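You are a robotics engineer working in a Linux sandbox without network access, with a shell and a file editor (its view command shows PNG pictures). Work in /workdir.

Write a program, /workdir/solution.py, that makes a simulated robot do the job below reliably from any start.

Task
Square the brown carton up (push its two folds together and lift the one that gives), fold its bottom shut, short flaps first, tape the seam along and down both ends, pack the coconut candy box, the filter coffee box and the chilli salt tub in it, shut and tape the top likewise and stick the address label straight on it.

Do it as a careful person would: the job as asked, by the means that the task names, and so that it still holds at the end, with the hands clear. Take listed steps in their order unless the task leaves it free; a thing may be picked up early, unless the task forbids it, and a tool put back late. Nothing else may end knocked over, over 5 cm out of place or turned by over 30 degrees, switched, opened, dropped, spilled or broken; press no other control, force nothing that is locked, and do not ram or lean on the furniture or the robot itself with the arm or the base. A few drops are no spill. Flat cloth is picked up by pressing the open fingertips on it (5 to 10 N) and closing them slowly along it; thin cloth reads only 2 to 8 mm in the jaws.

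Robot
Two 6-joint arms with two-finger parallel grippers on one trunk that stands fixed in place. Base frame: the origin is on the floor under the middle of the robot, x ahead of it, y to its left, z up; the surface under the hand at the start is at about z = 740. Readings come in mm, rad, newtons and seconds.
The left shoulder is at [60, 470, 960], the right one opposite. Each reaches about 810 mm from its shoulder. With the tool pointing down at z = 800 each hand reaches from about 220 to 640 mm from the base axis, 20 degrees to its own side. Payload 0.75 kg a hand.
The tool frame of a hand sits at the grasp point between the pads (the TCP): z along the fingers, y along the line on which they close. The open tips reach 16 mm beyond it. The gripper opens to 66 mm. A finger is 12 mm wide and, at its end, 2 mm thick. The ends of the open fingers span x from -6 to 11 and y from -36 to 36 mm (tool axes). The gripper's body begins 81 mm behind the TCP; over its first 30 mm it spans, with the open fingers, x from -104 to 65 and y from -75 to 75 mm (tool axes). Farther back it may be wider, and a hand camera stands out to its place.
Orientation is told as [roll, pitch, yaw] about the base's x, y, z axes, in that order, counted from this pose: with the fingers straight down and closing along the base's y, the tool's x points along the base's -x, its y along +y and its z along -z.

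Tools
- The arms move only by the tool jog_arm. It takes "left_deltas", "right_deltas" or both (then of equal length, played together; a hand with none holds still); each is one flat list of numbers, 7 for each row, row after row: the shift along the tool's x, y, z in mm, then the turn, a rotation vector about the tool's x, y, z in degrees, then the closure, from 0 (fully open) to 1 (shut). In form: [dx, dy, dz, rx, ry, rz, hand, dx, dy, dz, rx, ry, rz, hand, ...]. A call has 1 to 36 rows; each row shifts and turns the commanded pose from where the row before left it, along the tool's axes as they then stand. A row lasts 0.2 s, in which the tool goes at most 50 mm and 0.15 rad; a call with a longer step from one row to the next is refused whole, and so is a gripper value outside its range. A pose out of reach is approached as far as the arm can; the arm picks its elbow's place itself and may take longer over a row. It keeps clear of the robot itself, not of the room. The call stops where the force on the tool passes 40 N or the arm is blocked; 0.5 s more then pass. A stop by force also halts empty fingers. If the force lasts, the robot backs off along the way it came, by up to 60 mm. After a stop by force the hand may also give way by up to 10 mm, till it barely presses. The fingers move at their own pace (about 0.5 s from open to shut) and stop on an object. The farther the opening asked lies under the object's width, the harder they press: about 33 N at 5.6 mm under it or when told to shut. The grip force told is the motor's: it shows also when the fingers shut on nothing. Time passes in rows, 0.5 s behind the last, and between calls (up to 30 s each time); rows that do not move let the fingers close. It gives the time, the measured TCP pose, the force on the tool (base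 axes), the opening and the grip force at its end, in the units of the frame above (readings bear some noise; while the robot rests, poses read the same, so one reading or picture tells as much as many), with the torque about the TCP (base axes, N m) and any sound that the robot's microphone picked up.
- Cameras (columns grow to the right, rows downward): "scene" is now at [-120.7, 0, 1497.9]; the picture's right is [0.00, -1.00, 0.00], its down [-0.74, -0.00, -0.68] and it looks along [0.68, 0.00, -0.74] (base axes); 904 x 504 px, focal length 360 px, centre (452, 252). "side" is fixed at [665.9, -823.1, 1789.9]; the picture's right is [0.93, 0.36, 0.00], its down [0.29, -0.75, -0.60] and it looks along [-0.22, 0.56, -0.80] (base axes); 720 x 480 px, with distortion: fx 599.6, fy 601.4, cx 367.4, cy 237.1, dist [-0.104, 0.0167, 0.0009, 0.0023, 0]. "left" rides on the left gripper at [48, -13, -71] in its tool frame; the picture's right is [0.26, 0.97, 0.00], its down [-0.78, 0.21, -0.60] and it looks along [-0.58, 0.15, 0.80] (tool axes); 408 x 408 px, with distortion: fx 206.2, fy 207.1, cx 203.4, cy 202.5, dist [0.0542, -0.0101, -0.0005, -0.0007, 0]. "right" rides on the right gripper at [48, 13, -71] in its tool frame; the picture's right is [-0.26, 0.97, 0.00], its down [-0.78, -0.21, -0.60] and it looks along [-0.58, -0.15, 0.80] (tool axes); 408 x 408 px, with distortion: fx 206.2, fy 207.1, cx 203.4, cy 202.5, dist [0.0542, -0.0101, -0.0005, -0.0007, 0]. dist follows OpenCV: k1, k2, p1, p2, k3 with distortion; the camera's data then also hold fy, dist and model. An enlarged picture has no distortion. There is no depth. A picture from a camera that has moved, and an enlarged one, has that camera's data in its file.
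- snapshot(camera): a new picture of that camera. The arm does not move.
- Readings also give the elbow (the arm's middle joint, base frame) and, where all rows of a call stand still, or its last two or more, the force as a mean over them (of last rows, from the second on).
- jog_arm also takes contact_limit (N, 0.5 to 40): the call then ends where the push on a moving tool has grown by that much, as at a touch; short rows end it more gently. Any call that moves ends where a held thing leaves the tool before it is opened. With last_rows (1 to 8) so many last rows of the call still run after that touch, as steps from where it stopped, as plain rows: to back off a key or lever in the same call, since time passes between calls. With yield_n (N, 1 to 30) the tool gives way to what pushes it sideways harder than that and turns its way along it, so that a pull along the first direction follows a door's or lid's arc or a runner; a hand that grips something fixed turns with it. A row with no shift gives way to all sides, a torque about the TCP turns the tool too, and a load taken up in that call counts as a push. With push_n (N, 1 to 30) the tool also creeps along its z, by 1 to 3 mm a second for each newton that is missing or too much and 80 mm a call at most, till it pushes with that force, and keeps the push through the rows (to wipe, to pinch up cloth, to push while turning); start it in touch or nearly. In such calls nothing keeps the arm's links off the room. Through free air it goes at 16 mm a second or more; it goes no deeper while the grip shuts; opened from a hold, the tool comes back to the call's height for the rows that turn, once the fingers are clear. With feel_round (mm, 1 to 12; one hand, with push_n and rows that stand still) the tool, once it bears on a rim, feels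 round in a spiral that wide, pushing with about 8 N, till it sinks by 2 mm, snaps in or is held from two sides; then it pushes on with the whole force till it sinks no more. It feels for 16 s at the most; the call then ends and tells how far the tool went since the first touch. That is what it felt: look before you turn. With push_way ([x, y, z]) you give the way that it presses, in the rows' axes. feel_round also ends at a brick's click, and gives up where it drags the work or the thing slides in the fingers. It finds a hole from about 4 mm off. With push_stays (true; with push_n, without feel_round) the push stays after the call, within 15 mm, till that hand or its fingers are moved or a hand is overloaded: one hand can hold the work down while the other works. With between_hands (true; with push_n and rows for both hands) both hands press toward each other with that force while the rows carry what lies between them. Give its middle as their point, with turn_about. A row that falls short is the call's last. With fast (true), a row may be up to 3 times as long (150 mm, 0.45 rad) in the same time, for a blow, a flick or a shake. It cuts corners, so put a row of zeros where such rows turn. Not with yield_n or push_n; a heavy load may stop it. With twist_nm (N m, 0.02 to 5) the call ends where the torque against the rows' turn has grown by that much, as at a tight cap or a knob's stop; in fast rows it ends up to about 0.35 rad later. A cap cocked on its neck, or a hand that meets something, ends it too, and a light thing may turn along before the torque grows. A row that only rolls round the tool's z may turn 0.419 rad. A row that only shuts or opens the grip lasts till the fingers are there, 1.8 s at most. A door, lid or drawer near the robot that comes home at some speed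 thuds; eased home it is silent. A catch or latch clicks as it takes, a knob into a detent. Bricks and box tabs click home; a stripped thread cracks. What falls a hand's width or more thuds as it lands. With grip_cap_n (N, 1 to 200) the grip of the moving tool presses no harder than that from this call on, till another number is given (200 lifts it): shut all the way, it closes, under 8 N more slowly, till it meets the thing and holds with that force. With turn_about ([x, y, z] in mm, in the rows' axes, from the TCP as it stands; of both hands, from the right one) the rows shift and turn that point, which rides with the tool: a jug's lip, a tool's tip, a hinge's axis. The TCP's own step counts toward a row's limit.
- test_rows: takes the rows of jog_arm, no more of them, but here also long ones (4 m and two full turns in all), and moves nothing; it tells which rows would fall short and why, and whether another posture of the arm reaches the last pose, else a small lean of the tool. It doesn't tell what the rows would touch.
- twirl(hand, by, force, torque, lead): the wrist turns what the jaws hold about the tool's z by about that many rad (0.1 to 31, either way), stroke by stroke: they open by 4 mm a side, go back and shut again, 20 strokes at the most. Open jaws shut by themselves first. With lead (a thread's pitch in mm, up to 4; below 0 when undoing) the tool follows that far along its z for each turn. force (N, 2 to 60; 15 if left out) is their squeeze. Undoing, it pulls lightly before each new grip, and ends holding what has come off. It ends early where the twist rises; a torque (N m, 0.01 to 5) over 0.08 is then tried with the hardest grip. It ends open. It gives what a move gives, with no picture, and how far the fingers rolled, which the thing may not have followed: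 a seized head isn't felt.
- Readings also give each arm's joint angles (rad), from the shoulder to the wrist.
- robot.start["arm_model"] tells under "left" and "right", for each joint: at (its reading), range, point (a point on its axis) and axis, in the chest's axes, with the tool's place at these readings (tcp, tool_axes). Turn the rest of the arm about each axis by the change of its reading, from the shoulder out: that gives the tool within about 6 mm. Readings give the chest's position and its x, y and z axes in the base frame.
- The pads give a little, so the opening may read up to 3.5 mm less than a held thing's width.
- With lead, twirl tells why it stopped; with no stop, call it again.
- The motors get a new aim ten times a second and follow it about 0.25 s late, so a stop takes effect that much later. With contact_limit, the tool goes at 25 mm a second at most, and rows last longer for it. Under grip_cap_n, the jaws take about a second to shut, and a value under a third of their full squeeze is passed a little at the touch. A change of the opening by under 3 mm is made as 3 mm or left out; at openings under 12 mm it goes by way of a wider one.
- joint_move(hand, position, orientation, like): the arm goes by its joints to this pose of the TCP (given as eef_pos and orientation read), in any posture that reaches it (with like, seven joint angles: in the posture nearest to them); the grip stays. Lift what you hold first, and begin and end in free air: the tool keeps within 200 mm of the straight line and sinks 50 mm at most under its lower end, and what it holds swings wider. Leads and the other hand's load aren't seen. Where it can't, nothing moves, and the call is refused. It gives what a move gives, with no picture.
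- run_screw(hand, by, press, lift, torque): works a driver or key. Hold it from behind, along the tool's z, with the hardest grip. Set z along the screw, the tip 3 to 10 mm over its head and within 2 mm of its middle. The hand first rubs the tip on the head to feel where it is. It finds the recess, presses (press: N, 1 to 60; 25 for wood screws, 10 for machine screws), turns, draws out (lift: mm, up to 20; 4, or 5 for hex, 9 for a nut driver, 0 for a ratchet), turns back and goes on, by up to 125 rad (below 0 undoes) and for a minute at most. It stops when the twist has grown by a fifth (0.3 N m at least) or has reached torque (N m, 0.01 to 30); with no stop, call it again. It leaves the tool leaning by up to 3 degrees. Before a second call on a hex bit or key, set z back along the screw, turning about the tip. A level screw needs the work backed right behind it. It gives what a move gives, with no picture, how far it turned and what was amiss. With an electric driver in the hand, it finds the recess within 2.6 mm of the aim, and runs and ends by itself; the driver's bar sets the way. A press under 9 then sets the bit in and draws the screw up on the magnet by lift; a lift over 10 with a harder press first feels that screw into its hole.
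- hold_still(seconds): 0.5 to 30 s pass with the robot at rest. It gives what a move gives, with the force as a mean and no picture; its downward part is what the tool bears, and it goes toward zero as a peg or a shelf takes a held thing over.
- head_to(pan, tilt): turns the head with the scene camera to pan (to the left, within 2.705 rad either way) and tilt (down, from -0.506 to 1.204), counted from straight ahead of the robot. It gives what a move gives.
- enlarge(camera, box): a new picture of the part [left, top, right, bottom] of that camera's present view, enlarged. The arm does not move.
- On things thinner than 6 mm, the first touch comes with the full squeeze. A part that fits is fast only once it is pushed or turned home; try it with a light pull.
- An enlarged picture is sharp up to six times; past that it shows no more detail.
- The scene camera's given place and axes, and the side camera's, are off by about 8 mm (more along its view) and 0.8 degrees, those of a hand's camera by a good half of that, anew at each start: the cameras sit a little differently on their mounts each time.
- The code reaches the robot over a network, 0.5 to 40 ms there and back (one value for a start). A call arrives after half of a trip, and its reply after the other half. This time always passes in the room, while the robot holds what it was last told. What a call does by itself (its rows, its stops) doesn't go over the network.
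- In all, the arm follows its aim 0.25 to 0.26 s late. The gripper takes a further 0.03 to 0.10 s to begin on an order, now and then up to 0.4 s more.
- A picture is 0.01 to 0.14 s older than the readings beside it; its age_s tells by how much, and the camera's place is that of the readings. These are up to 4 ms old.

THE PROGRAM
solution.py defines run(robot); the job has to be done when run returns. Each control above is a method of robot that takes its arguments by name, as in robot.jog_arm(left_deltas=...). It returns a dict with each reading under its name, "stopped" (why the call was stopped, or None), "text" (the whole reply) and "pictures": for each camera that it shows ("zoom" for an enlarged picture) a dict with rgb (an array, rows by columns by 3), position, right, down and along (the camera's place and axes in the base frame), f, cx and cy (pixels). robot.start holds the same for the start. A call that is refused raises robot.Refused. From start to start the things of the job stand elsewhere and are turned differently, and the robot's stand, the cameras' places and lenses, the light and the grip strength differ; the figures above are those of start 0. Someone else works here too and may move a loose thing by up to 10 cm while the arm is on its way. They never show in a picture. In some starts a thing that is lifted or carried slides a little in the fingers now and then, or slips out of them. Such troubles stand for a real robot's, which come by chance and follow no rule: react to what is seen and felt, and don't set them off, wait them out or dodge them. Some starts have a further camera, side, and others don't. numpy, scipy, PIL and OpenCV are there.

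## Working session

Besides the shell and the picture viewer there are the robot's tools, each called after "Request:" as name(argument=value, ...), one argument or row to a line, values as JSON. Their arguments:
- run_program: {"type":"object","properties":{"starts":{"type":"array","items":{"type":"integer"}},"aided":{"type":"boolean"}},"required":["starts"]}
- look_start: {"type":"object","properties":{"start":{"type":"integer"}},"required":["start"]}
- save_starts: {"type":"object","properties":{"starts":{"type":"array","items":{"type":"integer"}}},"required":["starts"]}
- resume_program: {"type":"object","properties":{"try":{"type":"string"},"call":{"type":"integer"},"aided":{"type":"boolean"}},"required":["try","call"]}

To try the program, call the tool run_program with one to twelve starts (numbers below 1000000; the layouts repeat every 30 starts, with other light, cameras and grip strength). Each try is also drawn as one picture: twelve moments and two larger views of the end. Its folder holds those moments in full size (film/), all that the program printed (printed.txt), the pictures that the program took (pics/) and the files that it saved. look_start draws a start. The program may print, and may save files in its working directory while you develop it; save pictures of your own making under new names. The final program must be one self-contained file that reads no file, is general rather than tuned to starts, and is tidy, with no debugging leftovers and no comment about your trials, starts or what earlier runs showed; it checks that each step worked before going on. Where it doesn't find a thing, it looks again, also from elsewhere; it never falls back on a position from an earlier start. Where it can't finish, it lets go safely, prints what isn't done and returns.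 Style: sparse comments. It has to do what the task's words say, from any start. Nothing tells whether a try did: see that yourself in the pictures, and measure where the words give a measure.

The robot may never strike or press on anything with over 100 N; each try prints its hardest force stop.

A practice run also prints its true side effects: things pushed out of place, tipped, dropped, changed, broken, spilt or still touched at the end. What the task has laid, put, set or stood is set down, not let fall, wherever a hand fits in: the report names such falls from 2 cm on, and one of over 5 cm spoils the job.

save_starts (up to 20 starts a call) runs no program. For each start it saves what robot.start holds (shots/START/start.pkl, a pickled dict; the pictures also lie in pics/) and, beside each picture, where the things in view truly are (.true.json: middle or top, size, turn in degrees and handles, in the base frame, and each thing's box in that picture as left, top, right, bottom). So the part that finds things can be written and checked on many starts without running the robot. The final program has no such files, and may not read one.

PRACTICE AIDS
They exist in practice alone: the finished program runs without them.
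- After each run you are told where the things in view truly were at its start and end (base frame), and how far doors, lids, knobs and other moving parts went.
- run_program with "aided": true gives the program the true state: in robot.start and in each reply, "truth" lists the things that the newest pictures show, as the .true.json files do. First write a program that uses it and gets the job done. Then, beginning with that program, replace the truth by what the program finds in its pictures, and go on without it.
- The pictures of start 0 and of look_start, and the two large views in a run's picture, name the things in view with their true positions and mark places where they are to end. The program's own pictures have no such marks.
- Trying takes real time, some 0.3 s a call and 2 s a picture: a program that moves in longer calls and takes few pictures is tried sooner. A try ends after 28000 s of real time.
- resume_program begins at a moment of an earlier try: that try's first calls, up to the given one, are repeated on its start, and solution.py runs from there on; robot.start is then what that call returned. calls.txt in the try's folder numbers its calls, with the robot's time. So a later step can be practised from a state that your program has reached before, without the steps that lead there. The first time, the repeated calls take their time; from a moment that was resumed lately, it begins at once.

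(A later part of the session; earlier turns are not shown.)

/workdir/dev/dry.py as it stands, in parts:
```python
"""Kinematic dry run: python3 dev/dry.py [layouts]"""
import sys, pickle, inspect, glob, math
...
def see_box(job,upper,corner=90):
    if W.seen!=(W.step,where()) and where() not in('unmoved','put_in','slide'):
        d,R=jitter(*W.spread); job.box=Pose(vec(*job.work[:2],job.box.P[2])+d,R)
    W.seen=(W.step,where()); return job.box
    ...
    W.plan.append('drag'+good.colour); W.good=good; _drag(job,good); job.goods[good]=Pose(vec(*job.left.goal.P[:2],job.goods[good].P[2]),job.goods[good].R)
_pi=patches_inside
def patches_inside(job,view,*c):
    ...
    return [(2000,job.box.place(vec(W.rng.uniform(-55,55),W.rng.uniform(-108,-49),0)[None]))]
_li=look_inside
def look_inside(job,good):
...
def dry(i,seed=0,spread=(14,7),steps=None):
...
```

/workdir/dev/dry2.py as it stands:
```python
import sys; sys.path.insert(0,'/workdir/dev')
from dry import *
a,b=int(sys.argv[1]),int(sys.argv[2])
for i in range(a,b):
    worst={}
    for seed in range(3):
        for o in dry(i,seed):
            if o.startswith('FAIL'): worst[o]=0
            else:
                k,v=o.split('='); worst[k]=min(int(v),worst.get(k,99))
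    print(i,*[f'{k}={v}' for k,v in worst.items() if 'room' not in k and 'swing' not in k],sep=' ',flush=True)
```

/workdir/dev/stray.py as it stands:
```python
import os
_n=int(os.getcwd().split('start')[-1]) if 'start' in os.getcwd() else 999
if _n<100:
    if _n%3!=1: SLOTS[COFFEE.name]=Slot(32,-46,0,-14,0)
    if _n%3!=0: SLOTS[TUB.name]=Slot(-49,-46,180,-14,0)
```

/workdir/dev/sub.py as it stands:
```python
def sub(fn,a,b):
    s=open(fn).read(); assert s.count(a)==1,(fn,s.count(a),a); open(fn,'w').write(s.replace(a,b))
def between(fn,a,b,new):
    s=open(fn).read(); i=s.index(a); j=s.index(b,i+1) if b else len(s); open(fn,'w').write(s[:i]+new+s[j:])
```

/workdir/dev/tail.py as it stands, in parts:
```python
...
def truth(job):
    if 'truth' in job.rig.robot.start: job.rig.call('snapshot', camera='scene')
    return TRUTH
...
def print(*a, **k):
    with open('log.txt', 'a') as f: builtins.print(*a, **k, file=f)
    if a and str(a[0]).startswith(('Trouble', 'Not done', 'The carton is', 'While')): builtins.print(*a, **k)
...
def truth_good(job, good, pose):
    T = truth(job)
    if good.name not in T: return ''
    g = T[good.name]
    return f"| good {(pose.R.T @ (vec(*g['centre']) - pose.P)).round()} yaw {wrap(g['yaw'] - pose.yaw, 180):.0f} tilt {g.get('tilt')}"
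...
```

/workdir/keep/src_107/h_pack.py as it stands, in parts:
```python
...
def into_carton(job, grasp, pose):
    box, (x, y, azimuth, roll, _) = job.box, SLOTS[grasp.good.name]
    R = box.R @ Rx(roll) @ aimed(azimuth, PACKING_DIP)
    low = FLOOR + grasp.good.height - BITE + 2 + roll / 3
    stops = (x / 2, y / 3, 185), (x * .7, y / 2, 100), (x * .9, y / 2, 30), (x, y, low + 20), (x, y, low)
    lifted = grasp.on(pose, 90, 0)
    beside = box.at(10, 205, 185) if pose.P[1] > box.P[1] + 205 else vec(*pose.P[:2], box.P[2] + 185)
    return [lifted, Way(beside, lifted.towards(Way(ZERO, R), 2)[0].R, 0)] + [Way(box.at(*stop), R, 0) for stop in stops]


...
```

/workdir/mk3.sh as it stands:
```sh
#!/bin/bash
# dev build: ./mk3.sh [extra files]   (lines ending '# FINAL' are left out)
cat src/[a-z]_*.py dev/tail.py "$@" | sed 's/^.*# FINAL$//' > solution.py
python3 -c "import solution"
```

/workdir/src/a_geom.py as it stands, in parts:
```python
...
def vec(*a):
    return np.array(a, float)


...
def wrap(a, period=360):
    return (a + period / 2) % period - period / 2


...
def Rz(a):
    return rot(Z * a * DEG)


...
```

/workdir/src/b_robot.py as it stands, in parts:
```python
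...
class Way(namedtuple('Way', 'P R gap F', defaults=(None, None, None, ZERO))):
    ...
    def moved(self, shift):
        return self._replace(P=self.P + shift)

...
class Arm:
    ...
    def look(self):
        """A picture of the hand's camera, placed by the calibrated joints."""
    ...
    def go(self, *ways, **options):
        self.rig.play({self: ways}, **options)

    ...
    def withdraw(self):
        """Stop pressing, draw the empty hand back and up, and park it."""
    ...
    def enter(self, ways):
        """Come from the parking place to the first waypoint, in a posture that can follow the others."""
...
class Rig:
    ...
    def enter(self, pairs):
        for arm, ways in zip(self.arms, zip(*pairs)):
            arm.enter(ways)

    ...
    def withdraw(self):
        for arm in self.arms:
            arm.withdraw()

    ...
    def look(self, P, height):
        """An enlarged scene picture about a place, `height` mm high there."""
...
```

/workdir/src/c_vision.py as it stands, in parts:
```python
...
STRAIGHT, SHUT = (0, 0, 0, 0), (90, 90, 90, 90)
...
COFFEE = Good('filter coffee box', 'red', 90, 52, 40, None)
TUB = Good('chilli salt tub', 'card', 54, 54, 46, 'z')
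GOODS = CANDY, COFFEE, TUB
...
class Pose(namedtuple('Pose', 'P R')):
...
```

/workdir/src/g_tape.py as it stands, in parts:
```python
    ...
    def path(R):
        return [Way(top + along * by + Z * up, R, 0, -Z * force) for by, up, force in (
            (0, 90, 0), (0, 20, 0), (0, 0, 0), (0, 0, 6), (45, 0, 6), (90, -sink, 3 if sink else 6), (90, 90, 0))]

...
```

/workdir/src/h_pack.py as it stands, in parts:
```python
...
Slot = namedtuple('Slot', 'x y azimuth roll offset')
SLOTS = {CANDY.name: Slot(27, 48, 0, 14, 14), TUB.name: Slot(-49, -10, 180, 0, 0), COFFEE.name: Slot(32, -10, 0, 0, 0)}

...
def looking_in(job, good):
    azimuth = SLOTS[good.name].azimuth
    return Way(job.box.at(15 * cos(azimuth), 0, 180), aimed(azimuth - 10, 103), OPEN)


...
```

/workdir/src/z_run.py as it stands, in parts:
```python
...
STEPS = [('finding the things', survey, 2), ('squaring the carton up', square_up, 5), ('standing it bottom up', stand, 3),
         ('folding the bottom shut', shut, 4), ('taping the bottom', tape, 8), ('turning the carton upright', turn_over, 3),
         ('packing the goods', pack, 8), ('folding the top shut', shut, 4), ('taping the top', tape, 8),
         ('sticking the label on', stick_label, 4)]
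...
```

Request:
run_program(
  starts=[3,4,5,8],
  aided=true,
)

```text
start 3: the program ran to its end; ended at 1033 s after 892 calls; force stops 2, the hardest at 44 N; side effects: none; picture: runs/110_start3/film.png
truly, at the start (base frame, mm): brown carton middle [445.0, -114.0, 742.0], turned -63.0 degrees; coconut candy box middle [481.0, 100.0, 757.0], turned 166.0 degrees; brown carton inside top [405.0, -134.0, 823.0], turned -63.0 degrees; filter coffee box middle [428.0, 319.0, 760.0], turned -73.0 degrees; chilli salt tub middle [354.0, 140.0, 763.0], turned -51.0 degrees; address label middle [552.0, 235.0, 815.0], turned -103.0 degrees; brown carton left bottom flap middle [354.0, -126.0, 748.0], turned to 0.0 degrees (shut 90.0, open 0.0); brown carton front bottom flap middle [364.0, -155.0, 742.0], turned to 0.0 degrees (shut 90.0, open 0.0); brown carton left wall middle [432.0, -87.0, 748.0], turned to 2.0 degrees (shut 90.0, open 0.0); brown carton back bottom flap middle [436.0, -298.0, 751.0], turned to 0.0 degrees (shut 90.0, open 0.0); brown carton left top flap middle [510.0, -48.0, 748.0], turned to 0.0 degrees (shut 90.0, open 0.0); label feeder middle [577.0, 229.0, 777.0], turned -103.0 degrees; brown carton front top flap middle [527.0, -73.0, 742.0], turned to 0.0 degrees (shut 90.0, open 0.0); brown carton back wall middle [517.0, -257.0, 751.0], turned to 178.0 degrees (shut 90.0, open 0.0); brown carton right bottom flap middle [453.0, -323.0, 745.0], turned to -0.0 degrees (shut 90.0, open 0.0); brown carton right wall middle [531.0, -284.0, 745.0], turned to 2.0 degrees (shut 90.0, open 0.0)
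truly, at the end (base frame, mm): brown carton middle [439.0, -238.0, 792.0], turned -94.0 degrees; coconut candy box middle [379.0, -173.0, 764.0], turned 173.0 degrees; brown carton inside top [357.0, -233.0, 748.0], turned -94.0 degrees; filter coffee box middle [382.0, -268.0, 767.0], turned 175.0 degrees; chilli salt tub middle [306.0, -225.0, 767.0], turned 66.0 degrees; address label middle [552.0, 235.0, 815.0], turned -103.0 degrees; brown carton right top flap middle [353.0, -303.0, 848.0], turned to 78.0 degrees (shut 90.0, open 0.0); brown carton front top flap middle [440.0, -238.0, 884.0], turned to -1.3 degrees (shut 90.0, open 0.0); brown carton back top flap middle [276.0, -225.0, 884.0], turned to 0.8 degrees (shut 90.0, open 0.0); brown carton right wall middle [350.0, -343.0, 792.0], turned to 91.0 degrees (shut 90.0, open 0.0); brown carton left top flap middle [361.0, -155.0, 859.0], turned to 61.3 degrees (shut 90.0, open 0.0); brown carton back wall middle [276.0, -225.0, 792.0], turned to 89.0 degrees (shut 90.0, open 0.0); brown carton right bottom flap middle [354.0, -302.0, 745.0], turned to 89.7 degrees (shut 90.0, open 0.0); red tape gun middle [542.0, -447.0, 769.0], turned 2.0 degrees
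truly, parts that move: brown carton left bottom flap turns from 90 (shut) to 0 (open) degrees: 0 at the start, 0 to 105.4 on the way, 89.7 at the end; brown carton front bottom flap turns from 90 (shut) to 0 (open) degrees: 0 at the start, 0 to 90.3 on the way, 90 at the end; brown carton left wall turns from 90 (shut) to 0 (open) degrees: 2 at the start, 2 to 135 on the way, 91 at the end; brown carton back bottom flap turns from 90 (shut) to 0 (open) degrees: 0 at the start, 0 to 90.8 on the way, 90 at the end; brown carton left top flap turns from 90 (shut) to 0 (open) degrees: 0 at the start, 0 to 104.3 on the way, 61.3 at the end; brown carton front top flap turns from 90 (shut) to 0 (open) degrees: 0 at the start, -6.1 to 1 on the way, -1.3 at the end; brown carton back wall turns from 90 (shut) to 0 (open) degrees: 178 at the start, 45 to 178 on the way, 89 at the end; brown carton right bottom flap turns from 90 (shut) to 0 (open) degrees: -0 at the start, -0 to 159.3 on the way, 89.7 at the end
Trouble packing the goods: stopped in row 12 (right hand): the force on the tool passed its limit at 44 N (the readings are from after the stop); the commanded pose is now the measured one.
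Trouble packing the goods: stopped in row 3 (right hand): the force on the tool passed its limit at 40 N (the readings are from after the stop); the commanded pose is now the measured one.
Trouble folding the top shut: the short flap did not crease.
Trouble folding the top shut: the short flap did not crease.
Trouble folding the top shut: the short flap did not crease.
Trouble folding the top shut: the short flap did not crease.
Not done: folding the top shut, taping the top, sticking the label on.

start 4: the program ran to its end; ended at 724 s after 615 calls; force stops 5, the hardest at 50 N; side effects: none; picture: runs/110_start4/film.png
truly, at the start (base frame, mm): brown carton middle [392.0, -100.0, 742.0], turned -73.0 degrees; coconut candy box middle [481.0, 194.0, 757.0], turned 91.0 degrees; brown carton inside top [349.0, -113.0, 823.0], turned -73.0 degrees; filter coffee box middle [352.0, 166.0, 760.0], turned -31.0 degrees; chilli salt tub middle [423.0, 313.0, 763.0], turned -132.0 degrees; address label middle [592.0, 202.0, 815.0], turned -71.0 degrees; brown carton left wall middle [383.0, -71.0, 748.0], turned to 2.0 degrees (shut 90.0, open 0.0); brown carton left bottom flap middle [299.0, -97.0, 748.0], turned to 0.0 degrees (shut 90.0, open 0.0); brown carton front bottom flap middle [305.0, -127.0, 742.0], turned to 0.0 degrees (shut 90.0, open 0.0); brown carton left top flap middle [467.0, -46.0, 748.0], turned to 0.0 degrees (shut 90.0, open 0.0); brown carton front top flap middle [479.0, -73.0, 742.0], turned to 0.0 degrees (shut 90.0, open 0.0); brown carton back wall middle [439.0, -253.0, 751.0], turned to 178.0 degrees (shut 90.0, open 0.0); brown carton back bottom flap middle [351.0, -280.0, 751.0], turned to 0.0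 degrees (shut 90.0, open 0.0); label feeder middle [617.0, 211.0, 777.0], turned -71.0 degrees; brown carton back top flap middle [526.0, -226.0, 751.0], turned to 0.0 degrees (shut 90.0, open 0.0)
truly, at the end (base frame, mm): brown carton middle [455.0, -237.0, 792.0], turned -90.0 degrees; coconut candy box middle [389.0, -181.0, 764.0], turned 0.0 degrees; brown carton inside top [373.0, -237.0, 748.0], turned -90.0 degrees; filter coffee box middle [408.0, -241.0, 766.0], turned 0.0 degrees; chilli salt tub middle [321.0, -281.0, 770.0], turned 49.0 degrees; address label middle [592.0, 202.0, 815.0], turned -71.0 degrees; brown carton right top flap middle [374.0, -350.0, 880.0], turned to -5.1 degrees (shut 90.0, open 0.0); brown carton back top flap middle [292.0, -232.0, 884.0], turned to 1.1 degrees (shut 90.0, open 0.0); brown carton front top flap middle [455.0, -237.0, 884.0], turned to -0.2 degrees (shut 90.0, open 0.0); brown carton right wall middle [373.0, -346.0, 792.0], turned to 92.0 degrees (shut 90.0, open 0.0); red tape gun middle [482.0, -492.0, 769.0], turned -5.0 degrees; brown carton back wall middle [291.0, -232.0, 792.0], turned to 88.0 degrees (shut 90.0, open 0.0); brown carton right bottom flap middle [375.0, -306.0, 746.0], turned to 89.9 degrees (shut 90.0, open 0.0)
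truly, parts that move: brown carton left wall turns from 90 (shut) to 0 (open) degrees: 2 at the start, 2 to 135 on the way, 92 at the end; brown carton left bottom flap turns from 90 (shut) to 0 (open) degrees: 0 at the start, 0 to 107.8 on the way, 89.9 at the end; brown carton front bottom flap turns from 90 (shut) to 0 (open) degrees: 0 at the start, -0.5 to 90.3 on the way, 90.2 at the end; brown carton left top flap turns from 90 (shut) to 0 (open) degrees: 0 at the start, 0 to 0 on the way, 0 at the end; brown carton front top flap turns from 90 (shut) to 0 (open) degrees: 0 at the start, -0.5 to 1 on the way, -0.2 at the end; brown carton back wall turns from 90 (shut) to 0 (open) degrees: 178 at the start, 45 to 178 on the way, 88 at the end; brown carton back bottom flap turns from 90 (shut) to 0 (open) degrees: 0 at the start, -0.5 to 90.8 on the way, 90.2 at the end; brown carton back top flap turns from 90 (shut) to 0 (open) degrees: 0 at the start, -0.5 to 1.2 on the way, 1.1 at the end
Trouble packing the goods: stopped in row 3 (right hand): the force on the tool passed its limit at 50 N (the readings are from after the stop); the commanded pose is now the measured one.
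Trouble packing the goods: stopped in row 3 (right hand): the force on the tool passed its limit at 46 N (the readings are from after the stop); the commanded pose is now the measured one.
Trouble packing the goods: stopped in row 3 (right hand): the force on the tool passed its limit at 46 N (the readings are from after the stop); the commanded pose is now the measured one.
Trouble packing the goods: stopped in row 3 (right hand): the force on the tool passed its limit at 46 N (the readings are from after the stop); the commanded pose is now the measured one.
Trouble packing the goods: stopped in row 3 (right hand): the force on the tool passed its limit at 46 N (the readings are from after the stop); the commanded pose is now the measured one.
Not done: packing the goods, folding the top shut, taping the top, sticking the label on.

start 5: the program ran to its end; ended at 809 s after 701 calls; force stops 5, the hardest at 42 N; side effects: none; picture: runs/110_start5/film.png
truly, at the start (base frame, mm): brown carton middle [465.0, -88.0, 742.0], turned -93.0 degrees; coconut candy box middle [389.0, 104.0, 757.0], turned 87.0 degrees; brown carton inside top [421.0, -85.0, 823.0], turned -93.0 degrees; filter coffee box middle [293.0, 67.0, 760.0], turned 53.0 degrees; chilli salt tub middle [404.0, 270.0, 763.0], turned -19.0 degrees; address label middle [520.0, 193.0, 815.0], turned -67.0 degrees; label feeder middle [544.0, 204.0, 777.0], turned -67.0 degrees; brown carton front bottom flap middle [374.0, -82.0, 742.0], turned to 0.0 degrees (shut 90.0, open 0.0); brown carton left bottom flap middle [380.0, -53.0, 748.0], turned to 0.0 degrees (shut 90.0, open 0.0); brown carton back bottom flap middle [365.0, -242.0, 751.0], turned to 0.0 degrees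 (shut 90.0, open 0.0); brown carton right bottom flap middle [368.0, -272.0, 745.0], turned to -0.0 degrees (shut 90.0, open 0.0); brown carton left wall middle [467.0, -57.0, 748.0], turned to 2.0 degrees (shut 90.0, open 0.0); brown carton back wall middle [457.0, -247.0, 751.0], turned to 178.0 degrees (shut 90.0, open 0.0); brown carton right wall middle [455.0, -277.0, 745.0], turned to 2.0 degrees (shut 90.0, open 0.0); brown carton left top flap middle [554.0, -62.0, 748.0], turned to 0.0 degrees (shut 90.0, open 0.0); brown carton front top flap middle [557.0, -93.0, 742.0], turned to 0.0 degrees (shut 90.0, open 0.0)
truly, at the end (base frame, mm): brown carton middle [445.0, -237.0, 792.0], turned -94.0 degrees; coconut candy box middle [384.0, -185.0, 764.0], turned -6.0 degrees; brown carton inside top [363.0, -232.0, 748.0], turned -94.0 degrees; filter coffee box middle [394.0, -268.0, 767.0], turned -7.0 degrees; chilli salt tub middle [307.0, -279.0, 770.0], turned 162.0 degrees; address label middle [520.0, 193.0, 815.0], turned -67.0 degrees; brown carton right top flap middle [356.0, -351.0, 879.0], turned to -11.8 degrees (shut 90.0, open 0.0); brown carton back top flap middle [283.0, -225.0, 884.0], turned to 1.5 degrees (shut 90.0, open 0.0); brown carton front top flap middle [446.0, -237.0, 884.0], turned to -1.4 degrees (shut 90.0, open 0.0); brown carton right wall middle [356.0, -342.0, 792.0], turned to 90.7 degrees (shut 90.0, open 0.0); brown carton back wall middle [282.0, -225.0, 792.0], turned to 89.3 degrees (shut 90.0, open 0.0); brown carton right bottom flap middle [360.0, -302.0, 745.0], turned to 89.8 degrees (shut 90.0, open 0.0); brown carton left top flap middle [370.0, -119.0, 880.0], turned to -0.0 degrees (shut 90.0, open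 0.0); red tape gun middle [526.0, -533.0, 769.0], turned -16.0 degrees
truly, parts that move: brown carton front bottom flap turns from 90 (shut) to 0 (open) degrees: 0 at the start, -0.3 to 90.3 on the way, 90.1 at the end; brown carton left bottom flap turns from 90 (shut) to 0 (open) degrees: 0 at the start, 0 to 105.6 on the way, 89.8 at the end; brown carton back bottom flap turns from 90 (shut) to 0 (open) degrees: 0 at the start, 0 to 90.8 on the way, 90.1 at the end; brown carton right bottom flap turns from 90 (shut) to 0 (open) degrees: -0 at the start, -0 to 156 on the way, 89.8 at the end; brown carton left wall turns from 90 (shut) to 0 (open) degrees: 2 at the start, 2 to 135 on the way, 90.7 at the end; brown carton back wall turns from 90 (shut) to 0 (open) degrees: 178 at the start, 45 to 178 on the way, 89.3 at the end; brown carton right wall turns from 90 (shut) to 0 (open) degrees: 2 at the start, 2 to 135 on the way, 90.7 at the end; brown carton left top flap turns from 90 (shut) to 0 (open) degrees: 0 at the start, 0 to 0 on the way, -0 at the end
Trouble packing the goods: stopped in row 1 (right hand): the force on the tool passed its limit at 41 N (the readings are from after the stop); the commanded pose is now the measured one.
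Trouble packing the goods: stopped in row 1 (right hand): the force on the tool passed its limit at 42 N (the readings are from after the stop); the commanded pose is now the measured one.
Trouble packing the goods: stopped in row 7 (right hand): the force on the tool passed its limit at 40 N (the readings are from after the stop); the commanded pose is now the measured one.
Trouble packing the goods: stopped in row 7 (right hand): the force on the tool passed its limit at 40 N (the readings are from after the stop); the commanded pose is now the measured one.
Trouble packing the goods: stopped in row 7 (right hand): the force on the tool passed its limit at 40 N (the readings are from after the stop); the commanded pose is now the measured one.
Not done: packing the goods, folding the top shut, taping the top, sticking the label on.

start 8: the program ran to its end; ended at 834 s after 707 calls; force stops 5, the hardest at 45 N; side effects: none; picture: runs/110_start8/film.png
truly, at the start (base frame, mm): coconut candy box middle [340.0, 183.0, 757.0], turned -98.0 degrees; brown carton inside top [405.0, -70.0, 823.0], turned -90.0 degrees; filter coffee box middle [407.0, 370.0, 760.0], turned 150.0 degrees; chilli salt tub middle [477.0, 95.0, 763.0], turned -31.0 degrees; address label middle [555.0, 210.0, 815.0], turned -90.0 degrees; brown carton left bottom flap middle [363.0, -40.0, 748.0], turned to 0.0 degrees (shut 90.0, open 0.0); brown carton front bottom flap middle [359.0, -70.0, 742.0], turned to 0.0 degrees (shut 90.0, open 0.0); label feeder middle [581.0, 210.0, 777.0], turned -90.0 degrees; brown carton left wall middle [450.0, -40.0, 748.0], turned to 2.0 degrees (shut 90.0, open 0.0); brown carton back bottom flap middle [359.0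, -230.0, 751.0], turned to 0.0 degrees (shut 90.0, open 0.0); brown carton back wall middle [450.0, -230.0, 751.0], turned to 178.0 degrees (shut 90.0, open 0.0); brown carton right bottom flap middle [363.0, -260.0, 745.0], turned to -0.0 degrees (shut 90.0, open 0.0); brown carton left top flap middle [537.0, -40.0, 748.0], turned to 0.0 degrees (shut 90.0, open 0.0); brown carton front top flap middle [541.0, -70.0, 742.0], turned to 0.0 degrees (shut 90.0, open 0.0); brown carton right wall middle [450.0, -260.0, 745.0], turned to 2.0 degrees (shut 90.0, open 0.0); brown carton back top flap middle [541.0, -230.0, 751.0], turned to 0.0 degrees (shut 90.0, open 0.0)
truly, at the end (base frame, mm): brown carton middle [448.0, -233.0, 792.0], turned -93.0 degrees; coconut candy box middle [385.0, -175.0, 764.0], turned 177.0 degrees; brown carton inside top [366.0, -228.0, 748.0], turned -93.0 degrees; filter coffee box middle [398.0, -255.0, 767.0], turned -5.0 degrees; chilli salt tub middle [314.0, -272.0, 770.0], turned 153.0 degrees; address label middle [555.0, 210.0, 815.0], turned -90.0 degrees; brown carton right top flap middle [359.0, -344.0, 879.0], turned to -10.1 degrees (shut 90.0, open 0.0); brown carton back top flap middle [286.0, -218.0, 884.0], turned to 1.5 degrees (shut 90.0, open 0.0); brown carton front top flap middle [449.0, -233.0, 884.0], turned to -1.4 degrees (shut 90.0, open 0.0); brown carton right wall middle [359.0, -337.0, 792.0], turned to 91.6 degrees (shut 90.0, open 0.0); red tape gun middle [473.0, -487.0, 769.0], turned 10.0 degrees; brown carton back wall middle [285.0, -218.0, 792.0], turned to 88.4 degrees (shut 90.0, open 0.0); brown carton right bottom flap middle [363.0, -297.0, 746.0], turned to 89.8 degrees (shut 90.0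, open 0.0)
truly, parts that move: brown carton left bottom flap turns from 90 (shut) to 0 (open) degrees: 0 at the start, 0 to 106.3 on the way, 89.8 at the end; brown carton front bottom flap turns from 90 (shut) to 0 (open) degrees: 0 at the start, -0.3 to 90.3 on the way, 90.1 at the end; brown carton left wall turns from 90 (shut) to 0 (open) degrees: 2 at the start, 2 to 135 on the way, 91.6 at the end; brown carton back bottom flap turns from 90 (shut) to 0 (open) degrees: 0 at the start, -0.1 to 90.6 on the way, 90.1 at the end; brown carton back wall turns from 90 (shut) to 0 (open) degrees: 178 at the start, 45 to 178 on the way, 88.4 at the end; brown carton right bottom flap turns from 90 (shut) to 0 (open) degrees: -0 at the start, -0 to 154.6 on the way, 89.8 at the end; brown carton left top flap turns from 90 (shut) to 0 (open) degrees: 0 at the start, 0 to 0 on the way, -0 at the end; brown carton front top flap turns from 90 (shut) to 0 (open) degrees: 0 at the start, -1.8 to 2.7 on the way, -1.4 at the end
Trouble packing the goods: stopped in row 3 (right hand): the force on the tool passed its limit at 45 N (the readings are from after the stop); the commanded pose is now the measured one.
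Trouble packing the goods: stopped in row 3 (right hand): the force on the tool passed its limit at 41 N (the readings are from after the stop); the commanded pose is now the measured one.
Trouble packing the goods: stopped in row 7 (right hand): the force on the tool passed its limit at 40 N (the readings are from after the stop); the commanded pose is now the measured one.
Trouble packing the goods: stopped in row 7 (right hand): the force on the tool passed its limit at 40 N (the readings are from after the stop); the commanded pose is now the measured one.
Trouble packing the goods: stopped in row 7 (right hand): the force on the tool passed its limit at 40 N (the readings are from after the stop); the commanded pose is now the measured one.
Not done: packing the goods, folding the top shut, taping the top, sticking the label on.
```

```bash
cd /workdir; cp keep/sol_103.py solution.py; for s in 3 4 5 8; do echo == $s; grep -h "rightmost\|^pushed\|FAILED" runs/110_start$s/log.txt | cut -c1-270 | head -9; done; ls runs/110_start4 runs/110_start8
```

```text
== 3
rightmost -80.0 3 | good [13 47 -30] yaw -2 tilt 0 | good [32 -55 -27] yaw -1 tilt 0 | good [-55 -12 -25] yaw 70 tilt 5
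  FAILED call 496 t 606 l [0 0 -5] F[0 0 0] w64 r [0 0 0] F[-1 -2 1] w12 | true [364 -222 792] 0.0 tilt 90 wall 91.0 bot [90, 90, 90, 90] top [1, 0, -1, -5] ['clear_right_end:2070', 'push_left:2053', 'go:280']
rightmost -77.0 3 | good [13 49 -30] yaw -2 tilt 0 | good [32 -53 -27] yaw -1 tilt 0 | good [-55 -11 -25] yaw 70 tilt 5
  FAILED call 518 t 628 l [0 0 -5] F[1 -1 0] w64 r [0 0 0] F[0 0 -4] w0 | true [363 -244 792] 1.0 tilt 90 wall 91.0 bot [90, 90, 90, 90] top [1, 0, -1, -4] ['clear_right_end:2070', 'push_left:2054', 'go:280']
rightmost -74.0 3 | good [15 53 -30] yaw -3 tilt 0 | good [32 -50 -27] yaw -1 tilt 0 | good [-55 -1 -27] yaw 69 tilt 0
pushed 35.89745363607358 -83.97738323356188 l [5 -1 -11] F[2 -1 1] w64 r [17 -9 16] F[-5 -14 23] w0 | true [368 -208 792] -2.0 tilt 90 wall 91.0 bot [90, 90, 90, 90] top [1, 0, -6, -5]
rightmost -70.0 3 | good [16 59 -30] yaw -3 tilt 0 | good [29 -46 -27] yaw -2 tilt 0 | good [-54 3 -27] yaw 70 tilt 0
pushed 32.90714834625 -80.39796030804979 l [6 -1 -12] F[4 0 2] w64 r [17 -9 16] F[-5 -14 22] w0 | true [369 -210 792] -2.0 tilt 90 wall 91.0 bot [90, 90, 90, 90] top [1, 0, -6, -5]
rightmost -66.0 3 | good [16 59 -30] yaw -3 tilt 0 | good [28 -42 -27] yaw -1 tilt 0 | good [-54 4 -27] yaw 70 tilt 0
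== 4
rightmost -79.0 3 | good [22 51 -30] yaw -0 tilt 0 | good [42 -9 -28] yaw -0 tilt 4 | good [-45 -49 -24] yaw 50 tilt 0
  FAILED call 522 t 624 l [0 -1 -6] F[1 0 1] w66 r [0 0 0] F[1 1 3] w0 | true [372 -221 792] 2.0 tilt 90 wall 92.0 bot [90, 90, 90, 90] top [1, 0, 0, -9] ['clear_right_end:2070', 'push_left:2054', 'go:280']
rightmost -79.0 3 | good [22 52 -30] yaw -0 tilt 0 | good [42 -9 -28] yaw 0 tilt 4 | good [-45 -48 -24] yaw 50 tilt 0
  FAILED call 544 t 648 l [1 -1 -6] F[1 0 1] w66 r [0 0 0] F[0 2 2] w0 | true [372 -221 792] 2.0 tilt 90 wall 92.0 bot [90, 90, 90, 90] top [1, 0, 0, -8] ['clear_right_end:2070', 'push_left:2054', 'go:280']
rightmost -79.0 3 | good [22 52 -30] yaw -0 tilt 0 | good [42 -9 -28] yaw 0 tilt 4 | good [-45 -48 -24] yaw 50 tilt 0
  FAILED call 566 t 672 l [0 -1 -6] F[0 -1 0] w66 r [0 0 0] F[1 1 1] w0 | true [372 -221 792] 2.0 tilt 90 wall 92.0 bot [90, 90, 90, 90] top [1, 0, 0, -10] ['clear_right_end:2070', 'push_left:2054', 'go:280']
rightmost -80.0 3 | good [22 52 -30] yaw -0 tilt 0 | good [42 -9 -28] yaw 0 tilt 4 | good [-45 -48 -24] yaw 50 tilt 0
  FAILED call 588 t 696 l [0 -1 -6] F[0 0 0] w66 r [0 0 0] F[-2 0 1] w0 | true [372 -221 792] 2.0 tilt 90 wall 92.0 bot [90, 90, 90, 90] top [1, 0, 0, -10] ['clear_right_end:2070', 'push_left:2054', 'go:280']
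rightmost -78.0 3 | good [22 52 -30] yaw -0 tilt 0 | good [42 -9 -28] yaw 0 tilt 4 | good [-45 -48 -24] yaw 50 tilt 0
== 5
rightmost -117.0 3 | good [15 45 -30] yaw -2 tilt 0 | good [33 -52 -27] yaw -2 tilt 0 | good [-52 -55 -24] yaw -12 tilt 0
  FAILED call 495 t 589 l [0 0 -6] F[1 0 2] w66 r [0 0 0] F[1 2 1] w0 | true [368 -226 792] 2.0 tilt 90 wall 90.7 bot [90, 90, 90, 90] top [2, 0, 0, -11] ['clear_right_end:2070', 'push_left:2054', 'go:280']
rightmost -80.0 3 | good [15 46 -30] yaw -2 tilt 0 | good [33 -51 -27] yaw -2 tilt 0 | good [-52 -54 -24] yaw -12 tilt 0
pushed 32.0 -90.02545935366891 l [0 0 -5] F[0 1 0] w66 r [19 -9 17] F[-4 -12 22] w0 | true [370 -210 792] 4.0 tilt 90 wall 90.7 bot [90, 90, 90, 90] top [1, 0, -9, -5]
rightmost -104.0 3 | good [15 46 -30] yaw -3 tilt 0 | good [32 -53 -27] yaw -4 tilt 0 | good [-54 -54 -24] yaw -16 tilt 0
  FAILED call 564 t 662 l [5 -2 -12] F[3 -2 3] w66 r [0 0 0] F[-4 0 0] w0 | true [360 -222 792] -3.0 tilt 90 wall 90.7 bot [90, 90, 90, 90] top [1, 0, -1, -14] ['clear_right_end:2070', 'push_left:2054', 'go:280']
rightmost -87.0 3 | good [17 46 -30] yaw -3 tilt 0 | good [33 -53 -27] yaw -4 tilt 0 | good [-53 -54 -24] yaw -14 tilt 0
  FAILED call 586 t 687 l [6 -2 -14] F[1 0 2] w66 r [0 0 0] F[8 4 1] w0 | true [363 -226 792] -5.0 tilt 90 wall 90.7 bot [90, 90, 90, 90] top [0, 0, -1, -21] ['clear_right_end:2070', 'push_left:2054', 'go:280']
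rightmost -78.0 3 | good [16 48 -30] yaw -2 tilt 0 | good [34 -51 -27] yaw -4 tilt 0 | good [-52 -52 -24] yaw -14 tilt 0
== 8
rightmost -84.0 3 | good [16 48 -30] yaw 0 tilt 0 | good [34 -49 -27] yaw 1 tilt 0 | good [-49 -53 -24] yaw -24 tilt 0
  FAILED call 521 t 630 l [1 -1 -6] F[1 1 1] w66 r [0 0 0] F[3 2 0] w0 | true [371 -226 792] 3.0 tilt 90 wall 91.6 bot [90, 90, 90, 90] top [2, 0, 0, -14] ['clear_right_end:2070', 'push_left:2054', 'go:280']
rightmost -84.0 3 | good [16 49 -30] yaw 0 tilt 0 | good [34 -48 -27] yaw 1 tilt 0 | good [-49 -54 -24] yaw -24 tilt 0
  FAILED call 543 t 655 l [0 -1 -5] F[0 -1 1] w66 r [0 0 0] F[-1 1 -4] w0 | true [376 -246 792] 0.0 tilt 90 wall 91.6 bot [90, 90, 90, 90] top [1, 0, 0, -10] ['clear_right_end:2070', 'push_left:2054', 'go:280']
rightmost -77.0 3 | good [16 53 -30] yaw 0 tilt 0 | good [34 -44 -27] yaw 1 tilt 0 | good [-50 -47 -24] yaw -24 tilt 0
pushed 32.0 -86.55270095176469 l [7 -1 -10] F[3 -1 0] w66 r [6 -9 5] F[-4 -10 9] w0 | true [366 -204 792] -2.0 tilt 90 wall 91.6 bot [90, 90, 90, 90] top [1, 0, -2, -10]
rightmost -76.0 3 | good [16 53 -30] yaw 0 tilt 0 | good [33 -27 -27] yaw -2 tilt 7 | good [-51 -48 -24] yaw -24 tilt 0
  FAILED call 635 t 756 l [5 -1 -12] F[0 -1 3] w66 r [0 0 0] F[4 4 0] w0 | true [363 -221 792] -2.0 tilt 90 wall 91.6 bot [90, 90, 90, 90] top [3, 0, -1, -21] ['clear_right_end:2070', 'push_left:2054', 'go:280']
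rightmost -79.0 3 | good [16 52 -30] yaw -1 tilt 0 | good [32 -28 -27] yaw -2 tilt 7 | good [-51 -48 -24] yaw -25 tilt 0
runs/110_start4:
calls.txt
fail523c.png
fail523i.png
fail545c.png
fail545i.png
fail567c.png
fail567i.png
fail589c.png
fail589i.png
fail611c.png
fail611i.png
film
film.png
in512.png
in534.png
in556.png
in578.png
in600.png
log.txt
pics
printed.txt
solution.py
state2.pkl

runs/110_start8:
calls.txt
fail522c.png
fail522i.png
fail544c.png
fail544i.png
fail636c.png
fail636i.png
fail658c.png
fail658i.png
fail703c.png
fail703i.png
film
film.png
in511.png
in533.png
in578.png
in625.png
in647.png
in692.png
log.txt
pics
printed.txt
solution.py
state2.pkl
```

```bash
cd /workdir && cp keep/src_107/h_pack.py src/h_pack.py && python3 - <<'E'
import sys; sys.path.insert(0,'dev')
from sub import *
h='src/h_pack.py'
sub(h,'''    stops = (x / 2, y / 3, 185), (x * .7, y / 2, 100), (x * .9, y / 2, 30), (x, y, low + 20), (x, y, low)
''','''    stops = (x / 2, y / 4, 185), (x * .7, y * .4, 100), (x * .9, y * .4, 42), (x, y * .8, low + 42), (x, y, low)
''')
sub(h,"Slot(27, 48, 0, 14, 14), TUB.name: Slot(-49, -10, 180, 0, 0), COFFEE.name: Slot(32, -10, 0, 0, 0)","Slot(27, 60, 0, 14, 14), TUB.name: Slot(-49, -8, 180, 0, 0), COFFEE.name: Slot(32, -8, 0, 0, 0)")
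between('dev/dry.py','_pi=patches_inside','_li=look_inside','')
E
cat > dev/candylast.py <<'E'
_see_goods=see_goods
def see_goods(job):
    _see_goods(job)
    job.goods=dict(sorted(job.goods.items(),key=lambda kv:kv[0].colour=='green'))
_pack=pack
def pack(job):
    _pack(job)
    box=see_box(job,STRAIGHT); T=truth(job); c=T['brown carton']
    true=Pose((vec(*T['left wall']['centre'])+vec(*T['right wall']['centre']))/2,Rz(wrap(c['yaw']+90,180)))
    job.right.enter([looking_in(job,COFFEE).moved(Z*20),looking_in(job,COFFEE)]); job.right.go(looking_in(job,COFFEE)); job.right.look()
    print('final',[g.colour for g in job.packed],*[truth_good(job,g,true) for g in GOODS]); job.right.withdraw()
STEPS[6]=(STEPS[6][0],pack,8)
LAST=7
E
(timeout 500 python3 dev/dry2.py 0 15 > /tmp/d1.txt 2>&1 &  timeout 500 python3 dev/dry2.py 15 30 > /tmp/d2.txt 2>&1; wait); cut -c1-260 /tmp/d1.txt /tmp/d2.txt; ./mk3.sh dev/candylast.py
```

```text
0 5turn_over.turn_over.r-things=0 1square_up.square.l-things=1
1 1square_up.crack.r-things=-6 5turn_over.turn_over.r-things=2
2 1square_up.crack.l-things=3 1square_up.square.l-things=3 3shut.crease/jump.r-jumpbox=6
3 1square_up.square.l-things=0 7shut.crease/jump.r-jumpbox=7
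4 6pack.pick.l-things=0
5 1square_up.square.l-things=3
6
7 3shut.crease/jump.r-jumpbox=6
8
9
10
11 FAIL 3shut ['shut', 'fold_short_flaps'] the left arm has no way through [[439.0, -40.0, 983.0], [435.0, -89.0,=0 4tape.run_tape/jump.l-jumpbox=-6
12 5turn_over.turn_over.r-things=0 1square_up.crack.r-things=2
13 1square_up.crack.r-things=-1 5turn_over.turn_over.r-things=0
14 5turn_over.turn_over.r-things=0
15 1square_up.square.l-things=3
16 3shut.crease/jump.r-jumpbox=5 6pack.pick.l-things=2
17
18 3shut.crease/jump.r-jumpbox=5
19 1square_up.square.l-things=1 5turn_over.turn_over.r-things=0 1square_up.crack.r-things=-4
20
21
22
23 3shut.crease/jump.r-jumpbox=5
24 1square_up.withdraw.r-things=-3 1square_up.crack.r-things=-12 1square_up.square.r-things=1 3shut.crease/jump.r-jumpbox=5
25 1square_up.square.l-things=-2 6pack.pick.l-things=3
26 1square_up.square.l-things=2 1square_up.crack.l-things=1
27 1square_up.square.l-things=3 2stand.stand.l-things=1 7shut.crease/jump.r-jumpbox=7 3shut.crease/jump.r-jumpbox=4
28 3shut.crease/jump.r-jumpbox=7 7shut.crease/jump.r-jumpbox=8
29
```

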